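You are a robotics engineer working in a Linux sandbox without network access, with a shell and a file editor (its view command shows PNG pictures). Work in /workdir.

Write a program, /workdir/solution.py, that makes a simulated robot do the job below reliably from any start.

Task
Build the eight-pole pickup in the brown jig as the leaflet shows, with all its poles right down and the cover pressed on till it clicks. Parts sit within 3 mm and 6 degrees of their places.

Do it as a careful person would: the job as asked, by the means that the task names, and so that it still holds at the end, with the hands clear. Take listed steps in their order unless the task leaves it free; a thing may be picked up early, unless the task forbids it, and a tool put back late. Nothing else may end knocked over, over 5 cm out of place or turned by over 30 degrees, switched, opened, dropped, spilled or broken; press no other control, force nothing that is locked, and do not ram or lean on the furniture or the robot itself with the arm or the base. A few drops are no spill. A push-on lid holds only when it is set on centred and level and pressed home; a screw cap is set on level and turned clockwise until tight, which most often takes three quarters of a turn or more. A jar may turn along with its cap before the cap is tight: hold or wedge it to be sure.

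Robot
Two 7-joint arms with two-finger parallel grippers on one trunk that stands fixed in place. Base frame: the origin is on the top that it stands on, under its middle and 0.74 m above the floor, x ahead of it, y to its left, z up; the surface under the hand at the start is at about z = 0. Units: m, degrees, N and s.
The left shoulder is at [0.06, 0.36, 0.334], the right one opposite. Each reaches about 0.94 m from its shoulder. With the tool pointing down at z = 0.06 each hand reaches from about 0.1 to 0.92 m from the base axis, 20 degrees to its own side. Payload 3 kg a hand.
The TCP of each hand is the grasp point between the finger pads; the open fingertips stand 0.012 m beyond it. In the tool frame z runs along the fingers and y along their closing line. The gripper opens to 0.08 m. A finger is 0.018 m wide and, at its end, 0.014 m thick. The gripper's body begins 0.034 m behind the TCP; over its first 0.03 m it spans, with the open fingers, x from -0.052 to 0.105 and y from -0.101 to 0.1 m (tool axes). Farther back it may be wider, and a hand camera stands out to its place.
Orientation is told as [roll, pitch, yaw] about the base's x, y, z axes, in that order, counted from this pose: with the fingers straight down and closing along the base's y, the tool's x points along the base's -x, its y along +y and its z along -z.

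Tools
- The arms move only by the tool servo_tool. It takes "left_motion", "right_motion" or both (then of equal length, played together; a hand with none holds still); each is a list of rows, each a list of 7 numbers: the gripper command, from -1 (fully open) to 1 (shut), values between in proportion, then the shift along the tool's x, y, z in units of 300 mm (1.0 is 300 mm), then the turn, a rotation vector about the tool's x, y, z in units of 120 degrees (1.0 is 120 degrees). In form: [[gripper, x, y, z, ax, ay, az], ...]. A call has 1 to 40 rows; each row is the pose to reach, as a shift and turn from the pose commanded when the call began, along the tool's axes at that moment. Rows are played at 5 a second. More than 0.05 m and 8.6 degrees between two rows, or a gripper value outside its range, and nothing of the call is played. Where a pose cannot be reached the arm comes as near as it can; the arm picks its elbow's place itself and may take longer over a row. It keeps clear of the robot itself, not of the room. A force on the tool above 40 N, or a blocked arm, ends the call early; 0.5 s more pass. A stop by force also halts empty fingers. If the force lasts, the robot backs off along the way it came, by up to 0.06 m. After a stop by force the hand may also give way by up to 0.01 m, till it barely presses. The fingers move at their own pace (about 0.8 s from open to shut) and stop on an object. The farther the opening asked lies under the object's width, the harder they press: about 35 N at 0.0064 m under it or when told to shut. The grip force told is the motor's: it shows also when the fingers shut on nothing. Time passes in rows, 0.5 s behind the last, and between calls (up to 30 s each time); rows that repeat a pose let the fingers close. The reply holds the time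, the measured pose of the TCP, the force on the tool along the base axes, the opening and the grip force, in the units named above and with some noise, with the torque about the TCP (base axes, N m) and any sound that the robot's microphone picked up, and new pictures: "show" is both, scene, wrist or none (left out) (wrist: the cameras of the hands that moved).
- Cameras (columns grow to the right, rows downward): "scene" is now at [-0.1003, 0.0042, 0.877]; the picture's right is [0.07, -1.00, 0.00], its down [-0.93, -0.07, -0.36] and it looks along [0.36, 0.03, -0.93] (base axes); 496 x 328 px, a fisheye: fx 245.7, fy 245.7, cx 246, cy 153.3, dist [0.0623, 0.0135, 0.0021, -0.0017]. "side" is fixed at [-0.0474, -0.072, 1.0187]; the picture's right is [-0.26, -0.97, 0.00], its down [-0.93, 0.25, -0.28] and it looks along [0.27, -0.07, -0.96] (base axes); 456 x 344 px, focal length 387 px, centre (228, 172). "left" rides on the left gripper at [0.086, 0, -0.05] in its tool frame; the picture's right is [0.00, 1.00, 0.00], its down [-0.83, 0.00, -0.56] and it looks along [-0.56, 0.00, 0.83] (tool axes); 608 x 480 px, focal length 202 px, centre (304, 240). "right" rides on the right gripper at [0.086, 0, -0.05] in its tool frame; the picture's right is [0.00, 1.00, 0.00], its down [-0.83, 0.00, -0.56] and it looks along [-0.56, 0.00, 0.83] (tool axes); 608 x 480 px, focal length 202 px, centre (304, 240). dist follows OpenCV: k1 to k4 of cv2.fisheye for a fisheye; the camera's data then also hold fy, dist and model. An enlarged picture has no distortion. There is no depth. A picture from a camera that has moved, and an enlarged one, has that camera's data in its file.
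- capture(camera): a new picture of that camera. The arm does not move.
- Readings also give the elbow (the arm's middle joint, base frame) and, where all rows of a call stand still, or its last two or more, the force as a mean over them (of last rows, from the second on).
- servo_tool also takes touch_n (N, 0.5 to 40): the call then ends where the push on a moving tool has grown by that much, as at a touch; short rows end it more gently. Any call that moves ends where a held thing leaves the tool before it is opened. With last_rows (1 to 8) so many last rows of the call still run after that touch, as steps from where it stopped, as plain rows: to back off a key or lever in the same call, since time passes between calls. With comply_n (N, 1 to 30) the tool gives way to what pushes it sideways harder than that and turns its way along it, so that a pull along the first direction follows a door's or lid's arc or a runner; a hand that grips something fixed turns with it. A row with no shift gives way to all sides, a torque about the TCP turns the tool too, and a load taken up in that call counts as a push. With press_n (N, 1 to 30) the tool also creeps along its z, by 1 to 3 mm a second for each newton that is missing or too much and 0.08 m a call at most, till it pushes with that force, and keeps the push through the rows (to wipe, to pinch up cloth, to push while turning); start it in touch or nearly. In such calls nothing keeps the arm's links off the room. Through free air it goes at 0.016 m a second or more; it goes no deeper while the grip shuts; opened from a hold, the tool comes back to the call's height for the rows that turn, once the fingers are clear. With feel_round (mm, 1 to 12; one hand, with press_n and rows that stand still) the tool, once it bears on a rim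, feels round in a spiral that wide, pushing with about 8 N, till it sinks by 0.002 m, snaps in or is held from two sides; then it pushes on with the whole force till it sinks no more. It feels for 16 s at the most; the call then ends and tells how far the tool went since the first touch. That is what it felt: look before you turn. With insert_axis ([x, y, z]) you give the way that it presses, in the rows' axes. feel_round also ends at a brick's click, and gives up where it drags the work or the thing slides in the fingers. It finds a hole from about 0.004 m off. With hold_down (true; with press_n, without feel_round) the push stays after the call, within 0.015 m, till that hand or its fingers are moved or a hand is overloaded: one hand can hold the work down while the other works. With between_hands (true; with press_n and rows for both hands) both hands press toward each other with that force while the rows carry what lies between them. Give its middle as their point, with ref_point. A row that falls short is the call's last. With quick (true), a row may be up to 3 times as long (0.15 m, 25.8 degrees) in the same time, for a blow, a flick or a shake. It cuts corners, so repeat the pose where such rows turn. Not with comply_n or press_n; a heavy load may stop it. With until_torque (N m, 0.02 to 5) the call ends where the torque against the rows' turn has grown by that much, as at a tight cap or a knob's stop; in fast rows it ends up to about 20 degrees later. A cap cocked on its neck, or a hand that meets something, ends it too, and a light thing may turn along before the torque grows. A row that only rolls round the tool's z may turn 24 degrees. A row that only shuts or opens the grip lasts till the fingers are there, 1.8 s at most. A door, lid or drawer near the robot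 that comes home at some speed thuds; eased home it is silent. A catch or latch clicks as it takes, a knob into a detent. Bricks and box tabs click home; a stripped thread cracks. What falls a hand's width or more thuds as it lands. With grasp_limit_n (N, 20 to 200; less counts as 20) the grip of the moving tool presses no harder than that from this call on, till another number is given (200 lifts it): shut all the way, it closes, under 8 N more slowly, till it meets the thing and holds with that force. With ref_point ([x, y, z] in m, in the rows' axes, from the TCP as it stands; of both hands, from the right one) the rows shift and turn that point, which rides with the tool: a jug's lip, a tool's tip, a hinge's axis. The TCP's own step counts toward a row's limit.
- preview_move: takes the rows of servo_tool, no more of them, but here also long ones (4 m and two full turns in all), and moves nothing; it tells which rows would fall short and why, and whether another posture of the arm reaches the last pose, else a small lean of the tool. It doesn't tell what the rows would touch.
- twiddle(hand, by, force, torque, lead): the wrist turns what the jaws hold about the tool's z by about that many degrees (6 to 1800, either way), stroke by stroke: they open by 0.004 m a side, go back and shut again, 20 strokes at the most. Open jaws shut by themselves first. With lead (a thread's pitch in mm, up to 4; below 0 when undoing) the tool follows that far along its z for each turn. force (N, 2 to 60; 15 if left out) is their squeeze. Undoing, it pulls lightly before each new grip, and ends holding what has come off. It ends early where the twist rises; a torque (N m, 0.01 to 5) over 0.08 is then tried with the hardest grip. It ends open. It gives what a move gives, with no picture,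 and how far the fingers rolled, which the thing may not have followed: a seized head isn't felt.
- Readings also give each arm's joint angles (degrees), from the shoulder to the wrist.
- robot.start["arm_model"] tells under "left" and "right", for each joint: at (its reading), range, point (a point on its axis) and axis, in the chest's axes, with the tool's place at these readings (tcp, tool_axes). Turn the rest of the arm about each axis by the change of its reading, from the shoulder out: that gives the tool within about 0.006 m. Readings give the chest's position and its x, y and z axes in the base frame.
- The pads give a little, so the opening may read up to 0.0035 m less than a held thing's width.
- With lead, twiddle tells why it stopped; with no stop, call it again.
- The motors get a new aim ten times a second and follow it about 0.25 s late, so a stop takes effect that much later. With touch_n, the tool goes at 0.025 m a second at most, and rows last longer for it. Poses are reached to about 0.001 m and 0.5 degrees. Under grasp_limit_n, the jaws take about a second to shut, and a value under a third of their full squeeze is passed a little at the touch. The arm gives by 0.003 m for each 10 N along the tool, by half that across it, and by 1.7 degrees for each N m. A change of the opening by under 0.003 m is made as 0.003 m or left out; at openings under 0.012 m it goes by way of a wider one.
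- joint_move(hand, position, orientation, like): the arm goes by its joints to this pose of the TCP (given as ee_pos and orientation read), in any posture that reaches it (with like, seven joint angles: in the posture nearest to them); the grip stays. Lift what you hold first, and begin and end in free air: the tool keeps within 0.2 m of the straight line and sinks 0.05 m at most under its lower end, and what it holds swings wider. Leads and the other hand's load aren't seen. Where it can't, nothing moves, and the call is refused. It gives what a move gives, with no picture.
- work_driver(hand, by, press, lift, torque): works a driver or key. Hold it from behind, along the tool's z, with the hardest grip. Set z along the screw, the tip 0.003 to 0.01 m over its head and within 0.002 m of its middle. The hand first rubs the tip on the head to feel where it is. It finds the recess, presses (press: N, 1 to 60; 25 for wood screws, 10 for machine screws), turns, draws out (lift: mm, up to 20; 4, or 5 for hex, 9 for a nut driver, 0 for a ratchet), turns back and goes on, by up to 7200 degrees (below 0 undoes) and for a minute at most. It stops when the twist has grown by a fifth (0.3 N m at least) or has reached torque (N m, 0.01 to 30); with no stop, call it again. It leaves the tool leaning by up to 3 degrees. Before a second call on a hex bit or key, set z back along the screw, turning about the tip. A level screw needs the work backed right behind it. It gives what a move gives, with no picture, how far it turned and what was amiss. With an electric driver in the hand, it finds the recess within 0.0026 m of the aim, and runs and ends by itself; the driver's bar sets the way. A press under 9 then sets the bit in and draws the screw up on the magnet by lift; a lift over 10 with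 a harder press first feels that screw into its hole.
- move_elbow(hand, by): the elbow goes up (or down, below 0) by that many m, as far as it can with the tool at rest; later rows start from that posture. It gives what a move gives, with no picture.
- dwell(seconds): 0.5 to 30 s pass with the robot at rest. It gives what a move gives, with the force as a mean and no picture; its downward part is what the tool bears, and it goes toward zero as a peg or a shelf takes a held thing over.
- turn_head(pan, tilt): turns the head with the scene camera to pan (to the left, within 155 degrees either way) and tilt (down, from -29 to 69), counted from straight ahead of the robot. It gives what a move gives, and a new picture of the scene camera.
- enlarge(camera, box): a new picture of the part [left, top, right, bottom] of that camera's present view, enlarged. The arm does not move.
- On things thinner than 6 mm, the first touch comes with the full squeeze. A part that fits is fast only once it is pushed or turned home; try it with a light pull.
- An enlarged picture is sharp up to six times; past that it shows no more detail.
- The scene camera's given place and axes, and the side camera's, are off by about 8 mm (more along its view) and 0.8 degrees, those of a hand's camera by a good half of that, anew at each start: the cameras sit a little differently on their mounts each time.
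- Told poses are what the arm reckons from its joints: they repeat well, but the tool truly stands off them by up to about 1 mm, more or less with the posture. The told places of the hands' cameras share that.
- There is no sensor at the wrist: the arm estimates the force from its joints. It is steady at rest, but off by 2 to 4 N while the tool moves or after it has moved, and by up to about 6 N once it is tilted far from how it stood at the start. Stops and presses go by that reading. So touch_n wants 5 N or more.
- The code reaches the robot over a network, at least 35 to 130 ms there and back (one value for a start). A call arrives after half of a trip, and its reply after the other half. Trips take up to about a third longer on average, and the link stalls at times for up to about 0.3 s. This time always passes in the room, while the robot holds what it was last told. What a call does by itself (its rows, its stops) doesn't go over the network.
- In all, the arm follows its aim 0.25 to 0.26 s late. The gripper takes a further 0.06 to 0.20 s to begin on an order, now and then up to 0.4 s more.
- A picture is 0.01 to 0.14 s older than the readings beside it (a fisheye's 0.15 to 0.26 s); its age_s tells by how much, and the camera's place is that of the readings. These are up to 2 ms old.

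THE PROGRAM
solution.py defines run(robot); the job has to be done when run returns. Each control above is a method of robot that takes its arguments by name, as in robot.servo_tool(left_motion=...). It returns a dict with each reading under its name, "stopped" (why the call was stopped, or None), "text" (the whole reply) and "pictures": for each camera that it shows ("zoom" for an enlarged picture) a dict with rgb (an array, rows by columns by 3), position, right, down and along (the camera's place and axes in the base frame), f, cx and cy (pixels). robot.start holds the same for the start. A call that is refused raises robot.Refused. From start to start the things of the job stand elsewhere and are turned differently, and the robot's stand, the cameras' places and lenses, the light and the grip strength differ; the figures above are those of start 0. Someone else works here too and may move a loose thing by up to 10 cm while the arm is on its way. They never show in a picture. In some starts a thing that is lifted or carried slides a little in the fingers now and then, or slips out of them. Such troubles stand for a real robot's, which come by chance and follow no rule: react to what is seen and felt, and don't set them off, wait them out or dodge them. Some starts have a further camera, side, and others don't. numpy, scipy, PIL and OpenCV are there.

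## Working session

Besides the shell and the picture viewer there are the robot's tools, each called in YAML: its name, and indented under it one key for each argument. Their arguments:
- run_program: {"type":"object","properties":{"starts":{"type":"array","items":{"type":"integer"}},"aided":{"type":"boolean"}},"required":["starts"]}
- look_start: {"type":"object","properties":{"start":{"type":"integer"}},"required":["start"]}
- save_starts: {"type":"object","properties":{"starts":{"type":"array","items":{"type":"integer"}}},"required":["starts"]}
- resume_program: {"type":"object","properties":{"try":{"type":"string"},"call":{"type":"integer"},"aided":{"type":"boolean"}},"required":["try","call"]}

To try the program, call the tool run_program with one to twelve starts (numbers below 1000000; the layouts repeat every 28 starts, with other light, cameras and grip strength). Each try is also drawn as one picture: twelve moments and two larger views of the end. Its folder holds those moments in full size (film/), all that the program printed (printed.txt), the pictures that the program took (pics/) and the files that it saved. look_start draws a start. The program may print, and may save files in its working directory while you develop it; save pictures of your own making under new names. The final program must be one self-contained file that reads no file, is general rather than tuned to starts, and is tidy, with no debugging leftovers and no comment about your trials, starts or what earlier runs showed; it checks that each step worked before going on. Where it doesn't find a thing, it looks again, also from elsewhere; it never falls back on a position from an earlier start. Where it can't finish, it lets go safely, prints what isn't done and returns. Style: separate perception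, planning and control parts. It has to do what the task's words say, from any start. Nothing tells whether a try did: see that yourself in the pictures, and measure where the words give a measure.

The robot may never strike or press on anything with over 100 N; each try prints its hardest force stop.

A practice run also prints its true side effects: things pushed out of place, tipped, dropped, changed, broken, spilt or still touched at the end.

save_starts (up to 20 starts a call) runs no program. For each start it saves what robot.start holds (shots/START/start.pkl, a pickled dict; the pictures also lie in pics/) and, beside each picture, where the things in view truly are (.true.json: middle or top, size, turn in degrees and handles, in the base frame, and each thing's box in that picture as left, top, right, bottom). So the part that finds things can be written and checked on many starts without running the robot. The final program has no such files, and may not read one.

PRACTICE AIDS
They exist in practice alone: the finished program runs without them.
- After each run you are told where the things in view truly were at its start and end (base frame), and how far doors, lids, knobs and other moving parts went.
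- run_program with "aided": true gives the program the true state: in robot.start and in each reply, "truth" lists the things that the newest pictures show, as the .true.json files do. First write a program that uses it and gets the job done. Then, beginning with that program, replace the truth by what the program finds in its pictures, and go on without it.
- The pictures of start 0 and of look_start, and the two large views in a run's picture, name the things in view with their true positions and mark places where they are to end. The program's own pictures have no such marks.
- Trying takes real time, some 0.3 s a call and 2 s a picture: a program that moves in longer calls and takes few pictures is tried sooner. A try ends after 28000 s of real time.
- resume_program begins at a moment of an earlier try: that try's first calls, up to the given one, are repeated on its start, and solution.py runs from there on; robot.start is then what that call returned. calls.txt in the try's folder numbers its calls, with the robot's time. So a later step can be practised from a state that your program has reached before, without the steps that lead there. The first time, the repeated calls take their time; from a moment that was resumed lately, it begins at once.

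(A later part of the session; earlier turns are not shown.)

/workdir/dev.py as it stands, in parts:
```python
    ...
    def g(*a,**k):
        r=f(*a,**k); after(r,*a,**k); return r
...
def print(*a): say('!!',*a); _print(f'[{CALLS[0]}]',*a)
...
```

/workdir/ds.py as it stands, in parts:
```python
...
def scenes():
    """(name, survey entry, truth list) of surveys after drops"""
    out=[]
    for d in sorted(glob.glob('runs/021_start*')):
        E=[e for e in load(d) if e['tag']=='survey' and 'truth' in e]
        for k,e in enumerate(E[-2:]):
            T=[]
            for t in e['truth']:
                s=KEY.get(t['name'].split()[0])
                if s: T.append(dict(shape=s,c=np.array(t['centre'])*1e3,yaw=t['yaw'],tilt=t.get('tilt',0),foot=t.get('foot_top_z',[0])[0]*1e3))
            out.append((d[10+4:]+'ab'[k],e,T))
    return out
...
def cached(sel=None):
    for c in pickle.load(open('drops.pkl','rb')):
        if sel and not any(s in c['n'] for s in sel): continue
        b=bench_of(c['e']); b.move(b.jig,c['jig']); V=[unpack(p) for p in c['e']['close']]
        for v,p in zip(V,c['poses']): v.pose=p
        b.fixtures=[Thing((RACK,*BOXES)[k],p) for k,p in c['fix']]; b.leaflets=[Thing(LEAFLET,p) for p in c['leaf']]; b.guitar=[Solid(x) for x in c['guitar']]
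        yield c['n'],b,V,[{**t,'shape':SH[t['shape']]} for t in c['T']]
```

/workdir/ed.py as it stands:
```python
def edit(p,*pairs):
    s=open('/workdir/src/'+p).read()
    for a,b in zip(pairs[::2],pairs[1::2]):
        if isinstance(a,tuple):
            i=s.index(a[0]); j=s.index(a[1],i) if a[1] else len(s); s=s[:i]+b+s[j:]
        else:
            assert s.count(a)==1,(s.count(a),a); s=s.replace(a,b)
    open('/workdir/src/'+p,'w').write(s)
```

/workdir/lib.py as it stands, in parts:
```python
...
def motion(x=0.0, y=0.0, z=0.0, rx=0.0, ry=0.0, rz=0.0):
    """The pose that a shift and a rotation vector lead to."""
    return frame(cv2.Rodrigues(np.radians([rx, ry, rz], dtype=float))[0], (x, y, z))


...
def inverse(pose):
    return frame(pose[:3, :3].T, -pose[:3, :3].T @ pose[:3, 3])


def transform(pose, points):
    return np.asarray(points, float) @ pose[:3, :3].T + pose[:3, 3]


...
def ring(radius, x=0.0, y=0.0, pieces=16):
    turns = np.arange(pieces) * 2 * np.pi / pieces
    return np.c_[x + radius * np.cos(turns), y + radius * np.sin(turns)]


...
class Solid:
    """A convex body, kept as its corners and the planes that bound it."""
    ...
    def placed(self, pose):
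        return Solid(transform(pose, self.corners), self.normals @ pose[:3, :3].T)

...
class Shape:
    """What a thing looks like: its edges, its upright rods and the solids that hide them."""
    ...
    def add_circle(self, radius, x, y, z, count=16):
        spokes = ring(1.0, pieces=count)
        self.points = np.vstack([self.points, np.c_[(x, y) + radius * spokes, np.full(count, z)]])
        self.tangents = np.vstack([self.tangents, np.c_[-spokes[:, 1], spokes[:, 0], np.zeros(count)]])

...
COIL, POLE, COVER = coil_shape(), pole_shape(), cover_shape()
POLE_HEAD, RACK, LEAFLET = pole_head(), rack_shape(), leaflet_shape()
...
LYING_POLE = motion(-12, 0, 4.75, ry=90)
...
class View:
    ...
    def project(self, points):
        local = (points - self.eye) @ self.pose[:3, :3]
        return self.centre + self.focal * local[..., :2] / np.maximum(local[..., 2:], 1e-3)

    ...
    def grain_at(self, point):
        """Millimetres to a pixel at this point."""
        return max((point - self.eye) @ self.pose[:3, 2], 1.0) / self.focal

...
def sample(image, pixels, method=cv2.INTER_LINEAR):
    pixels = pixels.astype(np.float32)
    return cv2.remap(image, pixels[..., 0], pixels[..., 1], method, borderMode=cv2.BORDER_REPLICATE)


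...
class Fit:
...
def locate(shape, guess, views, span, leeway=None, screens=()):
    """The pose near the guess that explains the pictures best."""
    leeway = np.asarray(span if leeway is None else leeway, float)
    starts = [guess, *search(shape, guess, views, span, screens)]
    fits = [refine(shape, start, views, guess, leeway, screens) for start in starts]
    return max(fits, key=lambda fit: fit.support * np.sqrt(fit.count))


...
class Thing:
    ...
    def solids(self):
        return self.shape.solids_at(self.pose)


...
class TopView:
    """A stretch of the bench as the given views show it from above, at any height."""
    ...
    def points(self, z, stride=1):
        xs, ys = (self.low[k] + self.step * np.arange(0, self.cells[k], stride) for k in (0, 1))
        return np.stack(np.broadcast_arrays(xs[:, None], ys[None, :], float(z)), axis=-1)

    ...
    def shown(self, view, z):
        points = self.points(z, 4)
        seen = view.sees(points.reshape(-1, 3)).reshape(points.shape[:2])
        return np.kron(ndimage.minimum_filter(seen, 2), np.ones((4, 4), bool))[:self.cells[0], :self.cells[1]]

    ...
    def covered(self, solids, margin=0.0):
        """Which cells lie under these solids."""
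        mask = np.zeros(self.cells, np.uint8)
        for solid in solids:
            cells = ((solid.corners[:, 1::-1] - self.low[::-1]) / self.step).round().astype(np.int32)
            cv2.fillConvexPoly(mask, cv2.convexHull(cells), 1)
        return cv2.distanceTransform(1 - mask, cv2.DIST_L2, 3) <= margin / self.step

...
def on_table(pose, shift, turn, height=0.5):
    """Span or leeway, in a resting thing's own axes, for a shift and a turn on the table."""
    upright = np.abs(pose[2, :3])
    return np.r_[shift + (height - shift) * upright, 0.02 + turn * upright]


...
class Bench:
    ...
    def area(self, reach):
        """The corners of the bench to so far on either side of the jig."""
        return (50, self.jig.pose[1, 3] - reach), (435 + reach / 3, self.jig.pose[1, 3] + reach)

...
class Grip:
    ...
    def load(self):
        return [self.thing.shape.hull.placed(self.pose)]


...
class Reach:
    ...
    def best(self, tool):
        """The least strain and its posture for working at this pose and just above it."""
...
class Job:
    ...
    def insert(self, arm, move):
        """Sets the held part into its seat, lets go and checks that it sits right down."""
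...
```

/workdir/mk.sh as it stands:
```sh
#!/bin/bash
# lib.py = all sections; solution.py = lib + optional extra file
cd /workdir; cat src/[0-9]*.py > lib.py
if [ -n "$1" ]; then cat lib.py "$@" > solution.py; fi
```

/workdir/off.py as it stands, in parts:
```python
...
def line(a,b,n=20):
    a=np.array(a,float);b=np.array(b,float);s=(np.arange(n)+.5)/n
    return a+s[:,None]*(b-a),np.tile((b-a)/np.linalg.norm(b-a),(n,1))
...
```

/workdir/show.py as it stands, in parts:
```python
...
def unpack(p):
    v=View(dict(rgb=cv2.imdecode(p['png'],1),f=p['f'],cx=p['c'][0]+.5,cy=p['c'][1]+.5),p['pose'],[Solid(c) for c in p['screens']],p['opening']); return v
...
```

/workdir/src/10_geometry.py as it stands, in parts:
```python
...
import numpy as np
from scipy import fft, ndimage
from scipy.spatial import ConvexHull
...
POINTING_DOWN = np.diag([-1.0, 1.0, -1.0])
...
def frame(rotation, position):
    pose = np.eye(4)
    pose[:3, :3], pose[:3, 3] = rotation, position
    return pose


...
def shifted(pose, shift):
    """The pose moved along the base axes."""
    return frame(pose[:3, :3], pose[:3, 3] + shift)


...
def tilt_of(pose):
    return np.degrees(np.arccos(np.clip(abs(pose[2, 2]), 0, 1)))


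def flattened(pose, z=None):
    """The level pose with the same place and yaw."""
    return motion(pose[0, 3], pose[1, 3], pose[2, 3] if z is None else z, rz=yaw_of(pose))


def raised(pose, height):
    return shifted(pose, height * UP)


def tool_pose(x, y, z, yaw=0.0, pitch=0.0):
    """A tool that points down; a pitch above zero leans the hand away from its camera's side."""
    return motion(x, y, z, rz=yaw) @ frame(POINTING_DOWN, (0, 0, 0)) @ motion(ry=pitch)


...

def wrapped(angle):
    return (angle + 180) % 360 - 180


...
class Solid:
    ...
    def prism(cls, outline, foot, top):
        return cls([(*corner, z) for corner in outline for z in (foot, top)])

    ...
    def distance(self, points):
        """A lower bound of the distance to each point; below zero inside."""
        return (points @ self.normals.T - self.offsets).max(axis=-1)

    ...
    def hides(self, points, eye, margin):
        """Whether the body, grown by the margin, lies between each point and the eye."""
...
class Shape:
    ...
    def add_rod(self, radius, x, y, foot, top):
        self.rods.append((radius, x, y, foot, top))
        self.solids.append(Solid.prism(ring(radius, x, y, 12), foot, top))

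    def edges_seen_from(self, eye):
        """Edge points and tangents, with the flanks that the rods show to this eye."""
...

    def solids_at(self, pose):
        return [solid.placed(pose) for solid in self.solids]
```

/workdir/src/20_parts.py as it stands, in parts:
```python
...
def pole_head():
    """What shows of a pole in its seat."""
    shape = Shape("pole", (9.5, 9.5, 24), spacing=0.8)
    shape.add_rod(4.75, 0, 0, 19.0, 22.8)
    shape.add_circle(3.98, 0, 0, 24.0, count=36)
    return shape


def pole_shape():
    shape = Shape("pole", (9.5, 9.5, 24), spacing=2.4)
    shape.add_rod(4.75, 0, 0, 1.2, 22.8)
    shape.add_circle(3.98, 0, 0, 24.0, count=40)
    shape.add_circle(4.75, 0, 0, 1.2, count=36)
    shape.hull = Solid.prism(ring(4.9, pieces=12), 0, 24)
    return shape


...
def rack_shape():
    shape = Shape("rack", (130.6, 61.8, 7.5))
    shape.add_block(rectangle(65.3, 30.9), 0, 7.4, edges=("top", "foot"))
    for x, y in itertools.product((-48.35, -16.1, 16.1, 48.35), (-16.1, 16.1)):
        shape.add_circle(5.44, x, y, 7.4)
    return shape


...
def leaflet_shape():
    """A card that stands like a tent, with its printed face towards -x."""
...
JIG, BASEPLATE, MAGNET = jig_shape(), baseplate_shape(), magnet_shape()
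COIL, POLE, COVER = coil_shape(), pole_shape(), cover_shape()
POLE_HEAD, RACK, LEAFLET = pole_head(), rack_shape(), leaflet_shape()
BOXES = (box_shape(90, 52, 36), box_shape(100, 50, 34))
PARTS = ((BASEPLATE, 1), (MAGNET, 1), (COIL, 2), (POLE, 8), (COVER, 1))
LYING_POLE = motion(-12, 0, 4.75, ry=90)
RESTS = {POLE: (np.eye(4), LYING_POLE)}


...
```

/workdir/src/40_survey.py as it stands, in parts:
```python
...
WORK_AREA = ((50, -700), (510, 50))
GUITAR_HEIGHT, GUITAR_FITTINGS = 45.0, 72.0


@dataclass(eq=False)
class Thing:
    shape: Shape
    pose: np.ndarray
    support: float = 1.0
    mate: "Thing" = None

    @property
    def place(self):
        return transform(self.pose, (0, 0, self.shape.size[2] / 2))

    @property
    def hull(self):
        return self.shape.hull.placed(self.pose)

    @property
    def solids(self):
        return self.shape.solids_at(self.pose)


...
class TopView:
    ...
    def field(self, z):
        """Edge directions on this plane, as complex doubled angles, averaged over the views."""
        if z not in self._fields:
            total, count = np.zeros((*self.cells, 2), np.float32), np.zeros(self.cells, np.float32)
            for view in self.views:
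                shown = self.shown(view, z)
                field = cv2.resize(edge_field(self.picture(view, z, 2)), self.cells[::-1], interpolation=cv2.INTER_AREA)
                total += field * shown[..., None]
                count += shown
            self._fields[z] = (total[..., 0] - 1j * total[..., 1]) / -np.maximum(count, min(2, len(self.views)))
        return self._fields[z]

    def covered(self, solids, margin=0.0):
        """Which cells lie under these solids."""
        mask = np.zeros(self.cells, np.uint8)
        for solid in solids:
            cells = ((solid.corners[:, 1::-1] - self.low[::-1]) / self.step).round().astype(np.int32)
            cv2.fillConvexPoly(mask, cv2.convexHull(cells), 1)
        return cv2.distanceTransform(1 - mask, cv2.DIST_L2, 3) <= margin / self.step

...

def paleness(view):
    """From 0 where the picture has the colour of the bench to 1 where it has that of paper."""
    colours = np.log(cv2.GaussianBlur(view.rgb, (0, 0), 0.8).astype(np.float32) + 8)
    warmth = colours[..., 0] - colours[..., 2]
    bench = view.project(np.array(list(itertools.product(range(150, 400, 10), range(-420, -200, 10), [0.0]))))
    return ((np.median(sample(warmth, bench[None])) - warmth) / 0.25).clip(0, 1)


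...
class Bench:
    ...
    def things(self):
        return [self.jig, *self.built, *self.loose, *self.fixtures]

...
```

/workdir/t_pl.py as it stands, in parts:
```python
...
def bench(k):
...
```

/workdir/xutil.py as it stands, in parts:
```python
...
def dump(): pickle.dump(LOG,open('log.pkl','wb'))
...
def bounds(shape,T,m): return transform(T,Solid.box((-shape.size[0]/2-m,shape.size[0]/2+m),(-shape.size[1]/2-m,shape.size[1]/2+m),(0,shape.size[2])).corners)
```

```bash
cd /workdir && cat > t_st.py <<'E'
from ds import *
import time
def relief(top,solids):
    h=np.zeros(top.cells,np.float32)
    for s in sorted(solids,key=lambda s:s.high[2]):
        cells=((s.corners[:,1::-1]-top.low[::-1])/top.step).round().astype(np.int32); cv2.fillConvexPoly(h,cv2.convexHull(cells),float(s.high[2]))
    return h
def stencil(heading,weight,r=20):
    x,y=np.meshgrid(np.arange(-r,r+1.),np.arange(-r,r+1.),indexing='ij'); c,s=np.cos(np.radians(heading)),np.sin(np.radians(heading))
    return weight(np.abs(c*x+s*y),np.abs(c*y-s*x)).astype(np.float32)
def band(a,lo,hi): return np.clip(np.minimum(a-lo,hi-a)+0.5,0,1)
def feats(top,solids,d=3.0,clip=0.5):
    h=ndimage.grey_opening(relief(top,solids),7); P=top.points(0); P[...,2]=h+6.5
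    out=[]
    for v in top.views:
        u=v.project(P); sm=cv2.GaussianBlur(v.rgb.astype(np.float32),(0,0),0.45/v.grain_at(P[P.shape[0]//2,P.shape[1]//2]))
        out.append((np.log(sample(sm,u)+12),top.shown(v,7)))
    H=np.arange(0,180,10); F=[]
    cnt=np.maximum(sum(s*1.0 for _,s in out),min(2,len(out))); grey=sum((L[...,2]-L[...,0])*s for L,s in out)/cnt
    grey=grey.astype(np.float32)
    for a in H:
        n=np.array([-np.sin(np.radians(a)),np.cos(np.radians(a))]); tot=0
        for L,s in out:
            B=np.ascontiguousarray(L[...,2]); sh=[cv2.warpAffine(B,np.array([[1,0,k*d*n[1]],[0,1,k*d*n[0]]]),B.shape[::-1],borderMode=cv2.BORDER_REPLICATE) for k in (-1,1)]
            r=(B-np.maximum(*sh)).clip(0,clip)/clip*s
            tot=tot+cv2.dilate(r,(stencil(a,lambda s,t:(s<.6)&(t<2.6),3)>0).astype('u1'))
        tot=(tot/cnt).astype(np.float32)
        def mean(im,w): k=stencil(a,w); return cv2.filter2D(im,-1,k/k.sum())
        def side(im,sg,w):
            x,y=np.meshgrid(np.arange(-20,21.),np.arange(-20,21.),indexing='ij'); k=stencil(a,w)*((sg[0]*(x*n[1]-y*n[0])+sg[1]*(x*n[0]+y*n[1]))>0); return cv2.filter2D(im,-1,(k/k.sum()).astype(np.float32))
        body=lambda s,t:band(s,-9,10.5)*band(t,-9,1.5); ends=lambda s,t:band(s,14.5,19)*band(t,-9,1.5)
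        gi=mean(grey,lambda s,t:band(s,-9,11)*band(t,-9,3.5))
        F.append([mean(tot,body),np.minimum(side(tot,(1,0),body),side(tot,(-1,0),body)),np.maximum(side(tot,(1,0),ends),side(tot,(-1,0),ends)),mean(tot,lambda s,t:band(s,-9,10.5)*band(t,7,10)),
                  gi-np.maximum(*[side(grey,(0,k),lambda s,t:band(s,-9,11)*band(t,6,9)) for k in (1,-1)]),gi-np.maximum(*[side(grey,(k,0),lambda s,t:band(s,13.5,17)*band(t,-9,3.5)) for k in (1,-1)]),gi-np.median(grey)])
    return H,np.array(F),h
def prep(b,T):
    b.loose=[Thing(t['shape'],motion(*t['c'][:2],0,rz=t['yaw'])) for t in T if t['tilt']<2 and abs(t['c'][2]-t['shape'].size[2]/2)<1.5]
if __name__=='__main__':
    R=[]
    for n,b,V,T in cached():
        prep(b,T); top=TopView(V,*b.area(260),1.0); t0=time.time()
        H,F,h=feats(top,[s for t in b.things if t.shape is not POLE for s in t.solids])
        sc=F[:,0]+F[:,1]-F[:,2]-F[:,3]+1.5*(F[:,4]+F[:,5]).clip(-.3,.3); best=sc.max(axis=0); k=sc.argmax(axis=0)
        best[top.covered([*b.guitar,*(l.hull for l in b.leaflets),*(f.hull for f in b.fixtures if f.shape is not RACK)],6)]=-9
        pk=np.argwhere((best==ndimage.maximum_filter(best,11))&(best>0)); pk=sorted(map(tuple,pk),key=lambda p:-best[p])[:14]
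        L=[t for t in T if t['shape'] is POLE and 60<t['tilt']<120]; line=[]; hit=set()
        for p in pk:
            xy=top.low+p; ds=[np.linalg.norm(t['c'][:2]-xy) for t in L]; good=bool(ds) and min(ds)<7
            R.append((good,F[k[p],:,p[0],p[1]],n,xy,H[k[p]],h[p],L[np.argmin(ds)] if good else None))
            if good: hit.add(np.argmin(ds))
            if good or sum('x' in l for l in line)<2: line.append(f"{best[p]:.2f}"+(f"/{min(ds):.0f}" if good else f"x({xy[0]:.0f},{xy[1]:.0f})"))
        print(n,*line,'MISS',[t['c'] for i,t in enumerate(L) if i not in hit],f'{time.time()-t0:.0f}s',flush=True)
    pickle.dump([r[:-1]+(r[-1] and (r[-1]['c'],r[-1]['yaw']),) for r in R],open('/tmp/st.pkl','wb'))
E
OMP_NUM_THREADS=1 python t_st.py
```

```text
28a 1.52/2 1.42/0 1.40x(294,-253) 1.22x(291,-243) MISS [] 3s
28b 1.75/1 1.40/2 1.33x(289,-239) 1.33x(292,-254) MISS [] 3s
29a 1.72/2 1.68x(346,-228) 1.65x(346,-165) 1.63/2 MISS [] 3s
29b 1.66/1 1.64x(346,-226) 1.64/1 1.63x(346,-195) MISS [] 3s
34a 1.91/2 1.82/1 1.63x(346,-207) 1.62x(346,-228) MISS [] 3s
34b 1.98/2 1.59x(347,-228) 1.46/2 1.42x(347,-210) MISS [] 3s
35a 2.04/2 1.98/1 1.93/2 1.85/2 1.78/1 1.07x(259,-184) 0.83x(356,-265) MISS [] 3s
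35b 2.01/2 1.95/2 1.82/2 1.76/1 1.72/1 0.87x(356,-265) 0.85x(303,-232) MISS [] 3s
36a 1.94/1 1.93/2 1.66/5 1.18/3 0.92x(189,-132) 0.91x(384,-73) MISS [] 3s
36b 1.86/2 1.10/1 0.94x(196,-303) 0.93x(294,-137) MISS [array([ 335., -176.,   19.]), array([ 373., -191.,    5.])] 3s
37a 2.18/2 1.96/2 1.89/2 1.73x(345,-226) 1.53x(345,-165) MISS [] 3s
37b 2.19/2 2.09/2 2.04/1 1.85/5 1.72x(346,-165) 1.62x(346,-174) MISS [] 3s
38a 2.00/1 1.81x(345,-226) 1.71x(345,-182) 1.42/2 1.27/3 1.13/5 MISS [] 3s
38b 2.21/2 2.11/2 1.90x(345,-225) 1.87x(345,-217) 1.56/4 1.53/2 1.30/4 MISS [] 3s
39a 2.11/2 2.02/3 2.02/1 2.00/3 1.41/3 0.85x(320,-31) 0.78x(310,-30) MISS [] 3s
39b 2.16/1 2.03/2 1.96/0 1.92/3 1.46/2 0.72x(341,-240) 0.61x(311,-236) MISS [] 3s
44a 2.01/1 1.94/2 0.74x(303,-237) 0.72x(341,-238) MISS [] 3s
44b 2.02/1 1.81/2 1.80/2 0.61x(303,-237) 0.59x(353,-255) MISS [] 3s
46a 2.00/2 1.73/3 1.61x(345,-226) 1.45x(304,-163) MISS [] 3s
46b 2.06/2 1.88/3 1.60x(345,-225) 1.48x(303,-229) MISS [] 3s
22r 1.64/1 0.83x(347,-65) 0.82x(369,-70) MISS [] 3s
23r 2.03/2 0.94x(383,-46) 0.92x(294,-137) MISS [] 3s
25r 1.70/4 1.11x(422,-69) 1.02x(414,-47) MISS [] 3s
14r 1.04x(305,-361) 1.03x(304,-402) MISS [] 3s
21r 1.07x(230,-345) 0.93x(452,-174) MISS [] 3s
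```

```bash
cd /workdir && cat > t_st2.py <<'E'
import pickle,numpy as np
from scipy.optimize import minimize
np.set_printoptions(suppress=True,precision=2,linewidth=200)
R=pickle.load(open('/tmp/st.pkl','rb'))
R=[r for r in R if r[0] or not (r[2][:2] in ('29','34','37','38','46') and abs(r[3][0]-325)<28 and abs(r[3][1]+196)<50) and not (r[2][:2]=='28' and np.linalg.norm(r[3]-(264,-241))<55)]
X=np.array([r[1] for r in R]); y=np.array([r[0] for r in R])
print('pos',np.percentile(X[y],[2,20,50,90],axis=0)); print('neg',np.percentile(X[~y],[10,50,90,99],axis=0))
for cols in ([0,1,2,3,4,5,6],[0,2,3,4,5],[0,2,4],[0,2,6],[0,2,5],[0,4],[0,2,3],[0,2]):
    A=np.c_[X[:,cols],np.ones(len(X))]; f=lambda w:np.logaddexp(0,-(2*y-1)*(A@w)).sum()+.005*(w[:-1]**2).sum()
    w=minimize(f,np.zeros(A.shape[1])).x; s=A@w; print(cols,w,round(f(w),1),np.sort(s[y])[:4],np.sort(s[~y])[-4:])
E=[]
for r in R:
    if r[0]:
        c,yaw=r[6]; d=r[3]-c[:2]; a=np.radians(r[4]); E.append((d@(np.cos(a),np.sin(a)),d@(-np.sin(a),np.cos(a)),(r[4]-yaw+90)%180-90,r[5]+4.75-c[2]))
E=np.array(E); print(np.abs(E).mean(axis=0),np.abs(E).max(axis=0)); print(E[:,2].round())
E
python t_st2.py
```

```text
pos [[0.54 0.47 0.   0.   0.06 0.05 0.11]
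 [0.67 0.58 0.01 0.   0.12 0.11 0.16]
 [0.78 0.75 0.03 0.01 0.15 0.16 0.19]
 [0.88 0.85 0.09 0.07 0.24 0.26 0.23]]
neg [[ 0.25  0.19  0.01  0.01 -0.11 -0.04 -0.14]
 [ 0.39  0.37  0.06  0.04  0.01  0.03 -0.06]
 [ 0.59  0.55  0.22  0.12  0.12  0.24  0.19]
 [ 0.77  0.74  0.32  0.19  0.17  0.42  0.43]]
[0, 1, 2, 3, 4, 5, 6] [ 11.33   7.17  -9.37  -0.    17.92   6.5   14.1  -13.07] 9.6 [-1.11  0.06  1.56  1.81] [-1.98 -1.91 -1.7  -1.14]
[0, 2, 3, 4, 5] [ 17.09 -12.62  -3.73  21.84  13.92 -11.93] 15.2 [-1.5  -0.75  0.14  0.42] [-1.42 -1.21 -1.14 -0.69]
[0, 2, 4] [ 16.99 -14.93  24.54 -11.2 ] 18.6 [-2.5  -1.4  -0.59  0.11] [-1.01 -0.84 -0.7  -0.1 ]
[0, 2, 6] [ 18.87 -10.45  20.83 -12.95] 16.9 [-3.16  0.02  0.08  0.15] [-1.02 -0.69 -0.63  0.44]
[0, 2, 5] [ 17.51 -16.65  14.33 -11.41] 30.4 [-3.3  -2.07 -1.21 -0.98] [0.84 0.89 0.9  1.44]
[0, 4] [ 18.2   26.07 -13.31] 23.7 [-2.63 -2.08 -1.64 -0.55] [-0.75 -0.72 -0.18  0.06]
[0, 2, 3] [ 17.52 -20.42   0.75 -10.07] 41.0 [-3.8  -3.   -0.57 -0.53] [2.1  2.11 2.11 2.72]
[0, 2] [ 17.46 -20.37 -10.01] 41.0 [-3.77 -3.02 -0.55 -0.55] [2.1  2.1  2.11 2.71]
[ 1.84  0.69 83.35  0.34] [ 5.38  3.66 90.    2.83]
[ 89. -86. -87.  89. -73. -80. -83. -80. -80. -80. -80. -80. -89. -87.  88. -87. -88.  83. -89.  88. -87. -88. -85.  83. -71. -90.  85.  89. -84. -90. -86. -84. -82. -90. -66. -85. -84. -78. -71.
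 -85. -75. -84. -84. -78. -84.  85.  87. -81. -77. -83. -84. -89.  89. -77.  88.  89.  88.  89.  64. -89.  83. -89.  83. -77. -85. -71.]
```

```bash
cd /workdir && cat > t_ly.py <<'E'
from ds import *
def mk(sp,n1,n2):
    s=Shape("pole",(9.5,9.5,24),spacing=sp); s.solids.append(Solid([(*p,z) for r,z in ((3.98,0),(4.75,1.2),(4.75,22.8),(3.98,24)) for p in ring(r,pieces=16)])); s.rods.append((4.75,0,0,1.2,22.8))
    for z in (0,24):
        if n1: s.add_circle(3.98,0,0,z,count=n1)
    for z in (1.2,22.8):
        if n2: s.add_circle(4.75,0,0,z,count=n2)
    return s
VAR={'pole':POLE,'a':mk(1.0,30,0),'b':mk(1.0,24,12),'c':mk(.7,24,0)}
rng=np.random.default_rng(0)
def tp(c,yaw): return motion(c[0],c[1],c[2]-4.75,rz=yaw+90)@LYING_POLE
def ev(V,c,yaw,res):
    T=tp(c,yaw); a=rng.uniform(-1,1,3)*(4,2,18); g=tp(c+np.r_[transform(motion(rz=yaw+90),(a[0],a[1],0))[:2],0],yaw+a[2])
    M=motion(0,0,12)
    for k,s in VAR.items():
        import copy; s2=copy.copy(s); s2.points=s.points-(0,0,12); s2.solids=[x.placed(motion(z=-12)) for x in s.solids]; s2.rods=[(r,x,y,f-12,t-12) for r,x,y,f,t in s.rods]
        f=locate(s2,g@M,V,on_table(g,5,24,0),on_table(g,5,24,.3)); d=inverse(T@M)@f.pose
        res.setdefault(k,[]).append((d[2,3],d[1,3],np.degrees(np.arcsin(d[1,2])),f.support))
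def rep(res):
    for k,r in res.items(): r=np.array(r); print(k,len(r),'med',np.median(np.abs(r),axis=0),'p90',np.percentile(np.abs(r),90,axis=0),'max',np.abs(r).max(axis=0),'minsup',np.sort(r[:,3])[:3])
res={}
for n,b,V,T in cached('a'):
    for t in T:
        if t['shape'] is POLE and t['tilt']==90: ev(V,t['c'],t['yaw'],res)
rep(res); res={}
for d in sorted(glob.glob('runs/021_start*')):
    for e in load(d):
        if e['tag']=='visit' and 'pole' in e['truth']['name'] and e['truth'].get('tilt')==90: ev([unpack(e['views'][0])],np.array(e['truth']['centre'])*1e3,e['truth']['yaw'],res)
rep(res); print(np.array(res['a']).round(1).T)
E
OMP_NUM_THREADS=1 python t_ly.py
```

```text
pole 31 med [0.58 0.3  0.58 0.43] p90 [1.37 2.44 3.76 0.53] max [ 1.95  3.45 14.15  0.57] minsup [0.32 0.32 0.33]
a 31 med [0.49 0.54 0.39 0.49] p90 [0.89 2.94 9.42 0.61] max [ 1.07  4.19 14.31  0.71] minsup [0.32 0.36 0.36]
b 31 med [0.44 0.54 0.48 0.45] p90 [0.88 3.01 8.21 0.58] max [ 1.05  4.11 14.15  0.69] minsup [0.31 0.33 0.36]
c 31 med [0.54 0.6  0.84 0.46] p90 [0.91 3.07 8.83 0.61] max [ 1.07  4.15 14.45  0.74] minsup [0.34 0.36 0.37]
pole 31 med [0.47 0.39 0.68 0.31] p90 [1.42 2.36 8.86 0.5 ] max [ 2.45  5.46 21.96  0.72] minsup [0.01 0.14 0.17]
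a 31 med [0.24 0.34 0.23 0.58] p90 [0.7  2.49 4.37 0.77] max [ 3.3   5.13 20.98  0.83] minsup [0.01 0.18 0.19]
b 31 med [0.33 0.32 0.26 0.54] p90 [1.02 1.88 4.37 0.68] max [ 3.72  5.65 21.49  0.71] minsup [0.01 0.2  0.22]
c 31 med [0.25 0.34 0.28 0.58] p90 [0.85 1.96 4.3  0.78] max [ 3.76  5.15 22.81  0.84] minsup [0.01 0.21 0.23]
[[ -0.2   0.2   0.5  -0.6   0.3  -0.7   0.1  -1.9  -0.   -0.1   0.    0.7  -0.2  -0.2  -0.1  -0.4   0.1  -0.4   0.8  -0.3   0.2   0.   -3.3  -0.2   0.2  -0.4  -0.2   0.   -0.4  -0.2  -0.3]
 [  0.7  -0.6  -0.3   2.5  -1.2  -0.5   0.5  -5.1   0.6   0.2   0.1   0.2  -0.4   0.1   0.3  -0.   -2.5  -0.9   0.3  -0.5  -0.1   0.2   2.4  -0.1   0.5  -0.1  -0.2   0.1   0.2   3.   -0. ]
 [ -0.2   5.2   0.2  -0.2   0.1  -0.5  -3.    1.5   0.2  -0.3   0.2  -0.7  -0.3  -0.   -0.1   0.1  -0.1  -0.3   0.4   0.2   0.2  -0.3 -21.    0.2   4.4   0.1   0.6   0.   -0.6 -11.5   0.2]
 [  0.8   0.3   0.6   0.3   0.3   0.5   0.3   0.2   0.8   0.7   0.6   0.4   0.4   0.6   0.7   0.7   0.3   0.6   0.7   0.7   0.8   0.6   0.    0.8   0.3   0.5   0.7   0.6   0.6   0.2   0.6]]
```

```bash
cd /workdir && cp -r src /tmp/src_before_strays && cat > /tmp/e1.py <<'E'
import sys; sys.path.insert(0,'/workdir')
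from ed import edit
edit('10_geometry.py','from scipy import fft, ndimage','from scipy import ndimage',
('def tool_pose(','def wrapped'),'''def tool_pose(x, y, z, yaw=0.0, pitch=0.0, roll=0.0):
    """A tool that points down; a pitch above zero leans the hand away from its camera's side."""
    return motion(x, y, z, rz=yaw) @ motion(ry=pitch) @ motion(rx=roll) @ frame(POINTING_DOWN, (0, 0, 0))


def station_of(tool):
    """The six numbers that tool_pose() turns into this pose."""
    x, y, z = (tool[:3, :3] @ POINTING_DOWN).T
    return np.r_[tool[:3, 3], np.degrees(np.arctan2((x[1], -x[2], y[2]), (x[0], np.hypot(*x[:2]), z[2])))]


''',
'''    def solids_at(self, pose):''','''    def resting(self, rx=0.0, ry=0.0):
        """The pose in which it touches the bench when tilted so, with its middle over the origin."""
        pose = motion(ry=ry) @ motion(rx=rx) @ motion(z=-self.size[2] / 2)
        return raised(pose, -self.hull.placed(pose).low[2])

    def solids_at(self, pose):''')
edit('20_parts.py','''    shape.hull = Solid.prism(ring(4.9, pieces=12), 0, 24)
    return shape
''','''    shape.hull = Solid.prism(ring(4.75, pieces=12), 0, 24)
    return shape


def fallen_pole_shape():
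    """What shows of a pole that lies or leans."""
    shape = Shape("pole", (9.5, 9.5, 24), spacing=1.0)
    shape.add_rod(4.75, 0, 0, 1.2, 22.8)
    shape.hull = POLE.hull
    shape.solids = [Solid([(*point, z) for radius, z in ((3.98, 0), (4.75, 1.2), (4.75, 22.8), (3.98, 24))
                           for point in ring(radius)])]
    for z in (0.0, 24.0):
        shape.add_circle(3.98, 0, 0, z, count=30)
    return shape
''','POLE_HEAD, RACK, LEAFLET = pole_head(), rack_shape(), leaflet_shape()','POLE_HEAD, FALLEN_POLE = pole_head(), fallen_pole_shape()\nRACK, LEAFLET = rack_shape(), leaflet_shape()',
'''LYING_POLE = motion(-12, 0, 4.75, ry=90)
RESTS = {POLE: (np.eye(4), LYING_POLE)}
''','''LYING_POLE = POLE.resting(ry=90)
''')
edit('40_survey.py',
'''    @property
    def hull(self):''','''    @property
    def has_fallen(self):
        """Whether it rests otherwise than on its foot on the bench."""
        return tilt_of(self.pose) > 2.5 or self.pose[2, 3] > 2

    @property
    def hull(self):''',
('    def covered(self','def paleness'),'''    def relief(self, solids):
        """The height of the tallest of these solids over each cell."""
        heights = np.zeros(self.cells, np.float32)
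        for solid in sorted(solids, key=lambda solid: solid.high[2]):
            cells = ((solid.corners[:, 1::-1] - self.low[::-1]) / self.step).round().astype(np.int32)
            cv2.fillConvexPoly(heights, cv2.convexHull(cells), float(solid.high[2]))
        return heights

    def edge_volume(self, levels, relief, border):
        """How well an edge of each heading fits at these levels, where they are over the relief."""
        volume = np.zeros((HEADINGS, len(levels), *np.add(self.cells, 2 * border)), np.int16)
        headings = np.exp(-2j * np.pi * np.arange(HEADINGS) / HEADINGS)[:, None, None]
        for k, z in enumerate(self.step * levels):
            field = ndimage.gaussian_filter(self.field(z), 0.8) * (z > relief + 2)
            volume[:, k, border:-border, border:-border] = 150 * (field * headings).real
        return volume

    def likely_poses(self, shape, rests, rise, count, solids):
        """Where the shape's edges match best: resting in one of these ways, at any yaw and up to so high."""
        stencils = [stencil for rest in rests for stencil in stencils_of(shape, rest, self.step, 60 if rise else 160)]
        cells, relief = np.vstack([stencil[1] for stencil in stencils]), self.relief(solids)
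        bottom, top = cells[:, 2].min(), min(cells[:, 2].max() + int(rise / self.step), int(HIGHEST_HEAP / self.step))
        border = np.abs(cells[:, :2]).max()
        volume = self.edge_volume(np.arange(bottom, top + 1), relief, border)
        best, choice = np.zeros(self.cells), np.zeros((2, *self.cells), int)
        for index, (pose, cells, headings) in enumerate(stencils):
            lifts = np.arange(min(top - cells[:, 2].max(), int(rise / self.step)) + 1)
            score = np.zeros((len(lifts), *self.cells), np.int16)
            for (x, y, z), heading in zip(cells + (border, border, -bottom), headings) if len(lifts) else ():
                score += volume[heading, z:z + len(lifts), x:x + self.cells[0], y:y + self.cells[1]]
            score *= relief < Thing(shape, pose).place[2] + self.step * lifts[:, None, None]
            better = score.max(axis=0, initial=0) / len(cells) > best
            if better.any():
                best[better] = score[:, better].max(axis=0) / len(cells)
                choice[0, better], choice[1, better] = index, score[:, better].argmax(axis=0)
        return [shifted(stencils[choice[0][peak]][0], self.step * np.r_[peak, choice[1][peak]] + (*self.low, 0))
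                for peak in peaks_of(best, int(9 / self.step), count)]


def peaks_of(scores, size, count):
    peaks = np.argwhere((scores == ndimage.maximum_filter(scores, size)) & (scores > 0))
    return sorted(map(tuple, peaks), key=lambda peak: -scores[peak])[:count]


def stencils_of(shape, rest, step, most):
    """For each yaw: the shape's pose, the cells of the edges that it shows from above, and their headings."""
    eye = np.array([1.0, 1.0, 5000.0])
    local, tangents = shape.edges_seen_from(transform(inverse(rest), eye))
    points, tangents = transform(rest, local), tangents @ rest[:3, :3].T
    seen = (np.abs(tangents[:, 2]) < 0.9) & ((local[:, 2] > 0.3 * local[:, 2].max()) | (shape is FALLEN_POLE))
    for solid in shape.solids_at(rest):
        seen &= ~solid.hides(points, eye, -0.15)
    chosen = np.flatnonzero(seen)[np.linspace(0, seen.sum() - 1, min(seen.sum(), most)).astype(int)]
    points, headings = points[chosen], np.degrees(np.arctan2(tangents[chosen, 1], tangents[chosen, 0]))
    radius, sweep = np.hypot(*points[:, :2].T).max(), 360 if shape is FALLEN_POLE else 180
    for yaw in np.linspace(0, sweep, int(np.radians(sweep) * radius / 2 / step) if radius > 6 else 1, endpoint=False):
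        turn = motion(rz=yaw)
        yield (turn @ rest, (transform(turn, points) / step).round().astype(int),
               ((headings + yaw + 90) * HEADINGS / 180).round().astype(int) % HEADINGS)


def on_table(pose, shift, turn, height=0.5):
    """Span or leeway, in a resting thing's own axes, for a shift and a turn on the table."""
    upright = np.abs(pose[2, :3])
    return np.r_[shift + (height - shift) * upright, 0.02 + turn * upright]


def near(things, pose, shape):
    """The hulls of those things that may hide a shape at this pose."""
    hulls = (thing.hull for thing in things)
    return [hull for hull in hulls if hull.distance(pose[:3, 3]) < 50 + shape.size[0] / 2]


def find_upright(top, shape, count, things=(), obstacles=()):
    """The likeliest things of this shape that stand on the bench."""
    turn = 0.0 if shape is POLE else 3.0
    for guess in top.likely_poses(shape, [np.eye(4)], 0, count, [*(thing.hull for thing in things), *obstacles]):
        fit = locate(shape, guess, top.views, on_table(guess, 1.5 * top.step, turn / 2, 0), on_table(guess, 2, turn),
                     near(things, guess, shape))
        yield Thing(shape, flattened(fit.pose, 0.0), fit.support * min(1.0, fit.count / len(shape.points)))


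def find_fallen(top, shape, count, things, obstacles):
    """The likeliest parts of this shape that lie or lean on other things."""
    looks, swings = FALLEN_POLE if shape is POLE else shape, np.degrees(2.5 * top.step / shape.size[:2])
    if shape is POLE:
        rests = [POLE.resting(ry=lean) for lean in (0, 22, 45, 67)]
    else:
        rests = [shape.resting(rx, ry) for rx in swings[1] * np.arange(-2, 3) for ry in swings[0] * np.arange(-4, 5)
                 if np.hypot(rx, ry) < 42]
    solids = [solid for thing in things for solid in thing.solids]
    for guess in top.likely_poses(looks, rests, 42, count, [*solids, *obstacles]):
        fit = Fit(guess)
        for share in (1.0, 0.4):
            turns = (14, 14, 0.02) if shape is POLE else (min(swings[1], 25) * 0.6, swings[0] * 0.6, 3)
            span = np.r_[np.full(3, top.step), turns]
            screens = [solid for thing in things if near([thing], guess, shape) for solid in thing.solids]
            fit = locate(looks, fit.pose, top.views, share * span, 2 * span, screens)
        yield Thing(shape, fit.pose, fit.support * min(1.0, fit.count / len(looks.points)))


def bar_kernel(heading, along, across):
    """Averages over the cells whose distances along and across this heading lie within the given bounds."""
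    points = np.moveaxis(np.mgrid[-20:21, -20:21], 0, -1) @ motion(rz=heading)[:2, :2]
    low, high = np.array([along, across]).T
    kernel = (np.minimum(np.abs(points) - low, high - np.abs(points)) + 0.5).clip(0, 1).prod(axis=-1)
    return np.float32(kernel / kernel.sum())


def find_lying_poles(top, count, things, obstacles):
    """Poles that lie on the bench or on a thing: they are greyer than the bench and have a bright streak."""
    points = top.points(0)
    ground = ndimage.grey_opening(top.relief([solid for thing in things for solid in thing.solids]), 7)
    points[..., 2] = ground + 6.5
    shown = [top.shown(view, 7) for view in top.views]
    shares = np.float32(shown / np.maximum(np.sum(shown, axis=0), 2))
    colours = [np.log(sample(cv2.GaussianBlur(np.float32(view.rgb), (0, 0), 0.9), view.project(points)) + 12)
               for view in top.views]
    greyness = sum(share * (colour[..., 2] - colour[..., 0]) for share, colour in zip(shares, colours))
    headings, scores = np.arange(0, 180, 10), []
    for heading in headings:
        flanks, streak = 3 * motion(rz=heading)[1::-1, 1], 0
        for share, colour in zip(shares, colours):
            blue = np.ascontiguousarray(colour[..., 2])
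            beside = (cv2.warpAffine(blue, np.c_[np.eye(2), side * flanks], blue.shape[::-1], borderMode=cv2.BORDER_REPLICATE)
                      for side in (-1, 1))
            ridge = (2 * (blue - np.maximum(*beside))).clip(0, 1)
            streak += share * cv2.dilate(ridge, np.uint8(bar_kernel(heading, (-1, 0.1), (-1, 2.1))[17:24, 17:24] > 0))
        inside = bar_kernel(heading, (-1, 11), (-1, 3.5))
        around = (bar_kernel(heading, (-1, 11), (6, 9)) + bar_kernel(heading, (13.5, 17), (-1, 3.5))) / 2
        line = bar_kernel(heading, (-1, 10.5), (-1, 1.5)) - bar_kernel(heading, (14.5, 19), (-1, 1.5))
        scores.append(cv2.filter2D(streak, -1, line) + 1.2 * cv2.filter2D(greyness, -1, inside - around).clip(None, 0.25))
    shiny = [thing.hull for thing in things if thing.shape in BOXES or thing.shape is BASEPLATE and ground.max() < 33]
    best = np.max(scores, axis=0) * ~ndimage.binary_dilation(top.relief([*shiny, *obstacles]) > 0, iterations=4)
    for peak in peaks_of(best, 11, count):
        guess = motion(*points[peak][:2], ground[peak], rz=headings[np.argmax(scores, axis=0)[peak]]) @ LYING_POLE
        fit = locate(FALLEN_POLE, guess, top.views, (0, 5, 4, 20, 0, 0), (1.5 if ground[peak] else 0.3, 5, 4, 20, 0.02, 0.02))
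        yield Thing(POLE, fit.pose if fit.support > 0.3 else guess, best[peak] / 2)


''',
'GUITAR_HEIGHT, GUITAR_FITTINGS = 45.0, 72.0\n','GUITAR_HEIGHT, GUITAR_FITTINGS = 45.0, 72.0\nHIGHEST_HEAP = 64.0\nHEADINGS = 12\n',
'''            self._fields[z] = (total[..., 0] - 1j * total[..., 1]) / -np.maximum(count, min(2, len(self.views)))''',
'''            self._fields[z] = (total[..., 0] - 1j * total[..., 1]) / -np.maximum(count, min(2, len(self.views)))''')
E
python /tmp/e1.py; ./mk.sh; cat > t_st.py <<'E'
from ds import *
import time,sys
def prep(b,T): b.loose=[Thing(t['shape'],motion(*t['c'][:2],0,rz=t['yaw'])) for t in T if t['tilt']<2 and abs(t['c'][2]-t['shape'].size[2]/2)<1.5]
def rep(F,L,k=2):
    line=[];hit=set()
    for f in sorted(F,key=lambda f:-f.support):
        ds=[np.linalg.norm(t['c']-f.place) for t in L]; good=bool(ds) and min(ds)<7
        if good and np.argmin(ds) not in hit: hit.add(np.argmin(ds)); t=L[np.argmin(ds)]; line.append(f"{f.support:.2f}/{min(ds):.0f}/t{tilt_of(f.pose)-min(t['tilt'],180-t['tilt']):.0f}")
        elif not good and sum('x' in l for l in line)<k: line.append(f"{f.support:.2f}x{f.place.round().astype(int).tolist()}".replace(' ',''))
    return ' '.join(line)+(' MISS '+str([t['c'] for i,t in enumerate(L) if i not in hit]) if len(hit)<len(L) else '')
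if __name__=='__main__':
  mode=sys.argv[1]
  for n,b,V,T in cached(sys.argv[2:]):
    prep(b,T); obs=[*b.guitar,*(l.hull for l in b.leaflets)]; t0=time.time()
    odd=[t for t in T if all(np.linalg.norm(x.place-t['c'])>4 for x in b.built+b.loose)]
    if mode=='ly':
        print(n,rep(list(find_lying_poles(TopView(V,*b.area(260),1.0),8,b.things,obs)),[t for t in odd if t['shape'] is POLE and 60<t['tilt']<120]),f'{time.time()-t0:.0f}s',flush=True)
    else:
        for s in (COVER,BASEPLATE,COIL,MAGNET,POLE):
            L=[t for t in odd if t['shape'] is s and not(s is POLE and 60<t['tilt']<120)]
            if L and (mode=='pole')==(s is POLE):
                t0=time.time(); print(n,s.name,rep(list(find_fallen(TopView(V,*b.area(260),{POLE:1.5,MAGNET:2.0}.get(s,3.0)),s,10,b.things,obs)),L),f'{time.time()-t0:.0f}s',flush=True)
E
export OMP_NUM_THREADS=1; (python t_st.py ly a r > /tmp/a.txt 2>&1; python t_st.py pole >> /tmp/a.txt 2>&1) & python t_st.py big b r 28a > /tmp/b.txt 2>&1; wait; cat /tmp/a.txt /tmp/b.txt
```

```text
28a 0.47/1/t-0 0.44/1/t-0 0.42x[291,-244,19] 0.41x[290,-226,18] 4s
29a 0.55x[344,-161,21] 0.52x[344,-229,21] 0.49/1/t-0 0.48/0/t-0 2s
34a 0.55x[344,-229,21] 0.53/1/t-0 0.50/0/t-0 0.49x[344,-207,21] 3s
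35a 0.56/1/t-0 0.54/1/t-0 0.51/1/t-0 0.50/4/t-0 0.47/0/t-0 0.28x[356,-265,5] 0.27x[313,-237,38] 3s
36a 0.53/1/t-0 0.52/3/t-0 0.45/1/t-0 0.43x[192,-130,7] 0.41/1/t-0 0.39x[207,-206,7] 2s
37a 0.57/1/t-0 0.57/1/t-0 0.55x[297,-161,21] 0.55/1/t-0 0.53x[343,-228,21] 3s
38a 0.55/1/t-0 0.50x[344,-229,21] 0.49x[353,-194,24] MISS [array([ 359., -298.,    5.]), array([ 227., -208.,    5.]), array([ 275., -314.,    5.])] 2s
39a 0.55/1/t-0 0.51/1/t-0 0.51/0/t-0 0.51/1/t-0 0.39/3/t-0 0.26x[295,-259,19] 0.24x[293,-133,19] 2s
44a 0.54/0/t-0 0.51/0/t-0 0.28x[339,-239,39] 0.25x[310,-169,44] 2s
46a 0.54/1/t-0 0.53x[297,-161,21] 0.47x[344,-228,21] 0.47/1/t-0 2s
22r 0.44/1/t-0 0.28x[335,-229,39] 0.27x[311,-239,39] 2s
23r 0.52/1/t-0 0.27x[303,-237,39] 0.27x[338,-239,39] 3s
25r 0.45/1/t-0 0.30x[422,-68,5] 0.26x[413,-43,5] 2s
14r 0.35x[312,-362,23] 0.35x[322,-398,27] 3s
21r 0.38x[229,-203,20] 0.34x[276,-264,5] 2s
34a pole 0.49x[375,-280,3] 0.36x[375,-273,8] MISS [array([ 338., -171.,   28.]), array([ 373., -216.,   12.])] 13s
34b pole 0.35x[330,-160,34] 0.31x[313,-150,35] 0.25/7/t15 MISS [array([ 373., -216.,   12.])] 13s
44a pole 0.51/0/t0 0.44x[458,12,45] 0.40x[480,48,20] 14s
46a pole 0.68x[197,-324,13] 0.62x[197,-323,13] 0.48/4/t20 MISS [array([ 375., -220.,   11.])] 14s
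46b pole 0.68/0/t1 0.44x[263,-157,7] 0.37x[269,-152,2] MISS [array([ 375., -220.,   11.])] 14s
28a baseplate 0.69/2/t-0 0.18x[466,17,51] 0.17x[465,15,52] 15s
28b cover 0.71/0/t0 0.48x[358,-111,15] 0.47x[320,-103,15] 12s
28b baseplate 0.69/2/t0 0.17x[457,-127,9] 0.15x[457,-125,11] 13s
28b magnet 0.51x[479,-212,18] 0.49x[479,-219,19] MISS [array([ 276., -181.,   21.])] 16s
29b cover 0.60/1/t0 0.45x[329,-110,19] 0.36x[321,-143,31] 13s
34b cover 0.67/1/t-0 0.46x[325,-149,34] 0.27x[371,-229,11] 13s
35b cover 0.64/1/t0 0.41x[312,-158,36] 0.37x[288,-133,19] 14s
36b cover 0.65/1/t-1 0.48x[319,-193,25] 0.46x[355,-181,24] 12s
36b coil 0.57/1/t1 0.56x[215,-273,7] 0.37x[469,-267,8] 10s
37b magnet 0.76/0/t1 0.40x[492,-75,6] 0.39x[389,-246,12] 18s
38b cover 0.59/1/t1 0.32x[321,-201,25] 0.30x[332,-205,17] 12s
39b cover 0.68/1/t-0 0.25x[422,-271,12] 0.24x[326,-194,32] 14s
44b cover 0.49/0/t-1 0.24x[421,-271,11] 0.22x[422,-233,14] 13s
14r coil 0.63x[338,-396,28] 0.57/1/t9 0.46x[297,-385,15] 14s
21r baseplate 0.74/1/t4 0.31x[253,-250,26] 0.29x[412,-348,18] 15s
```

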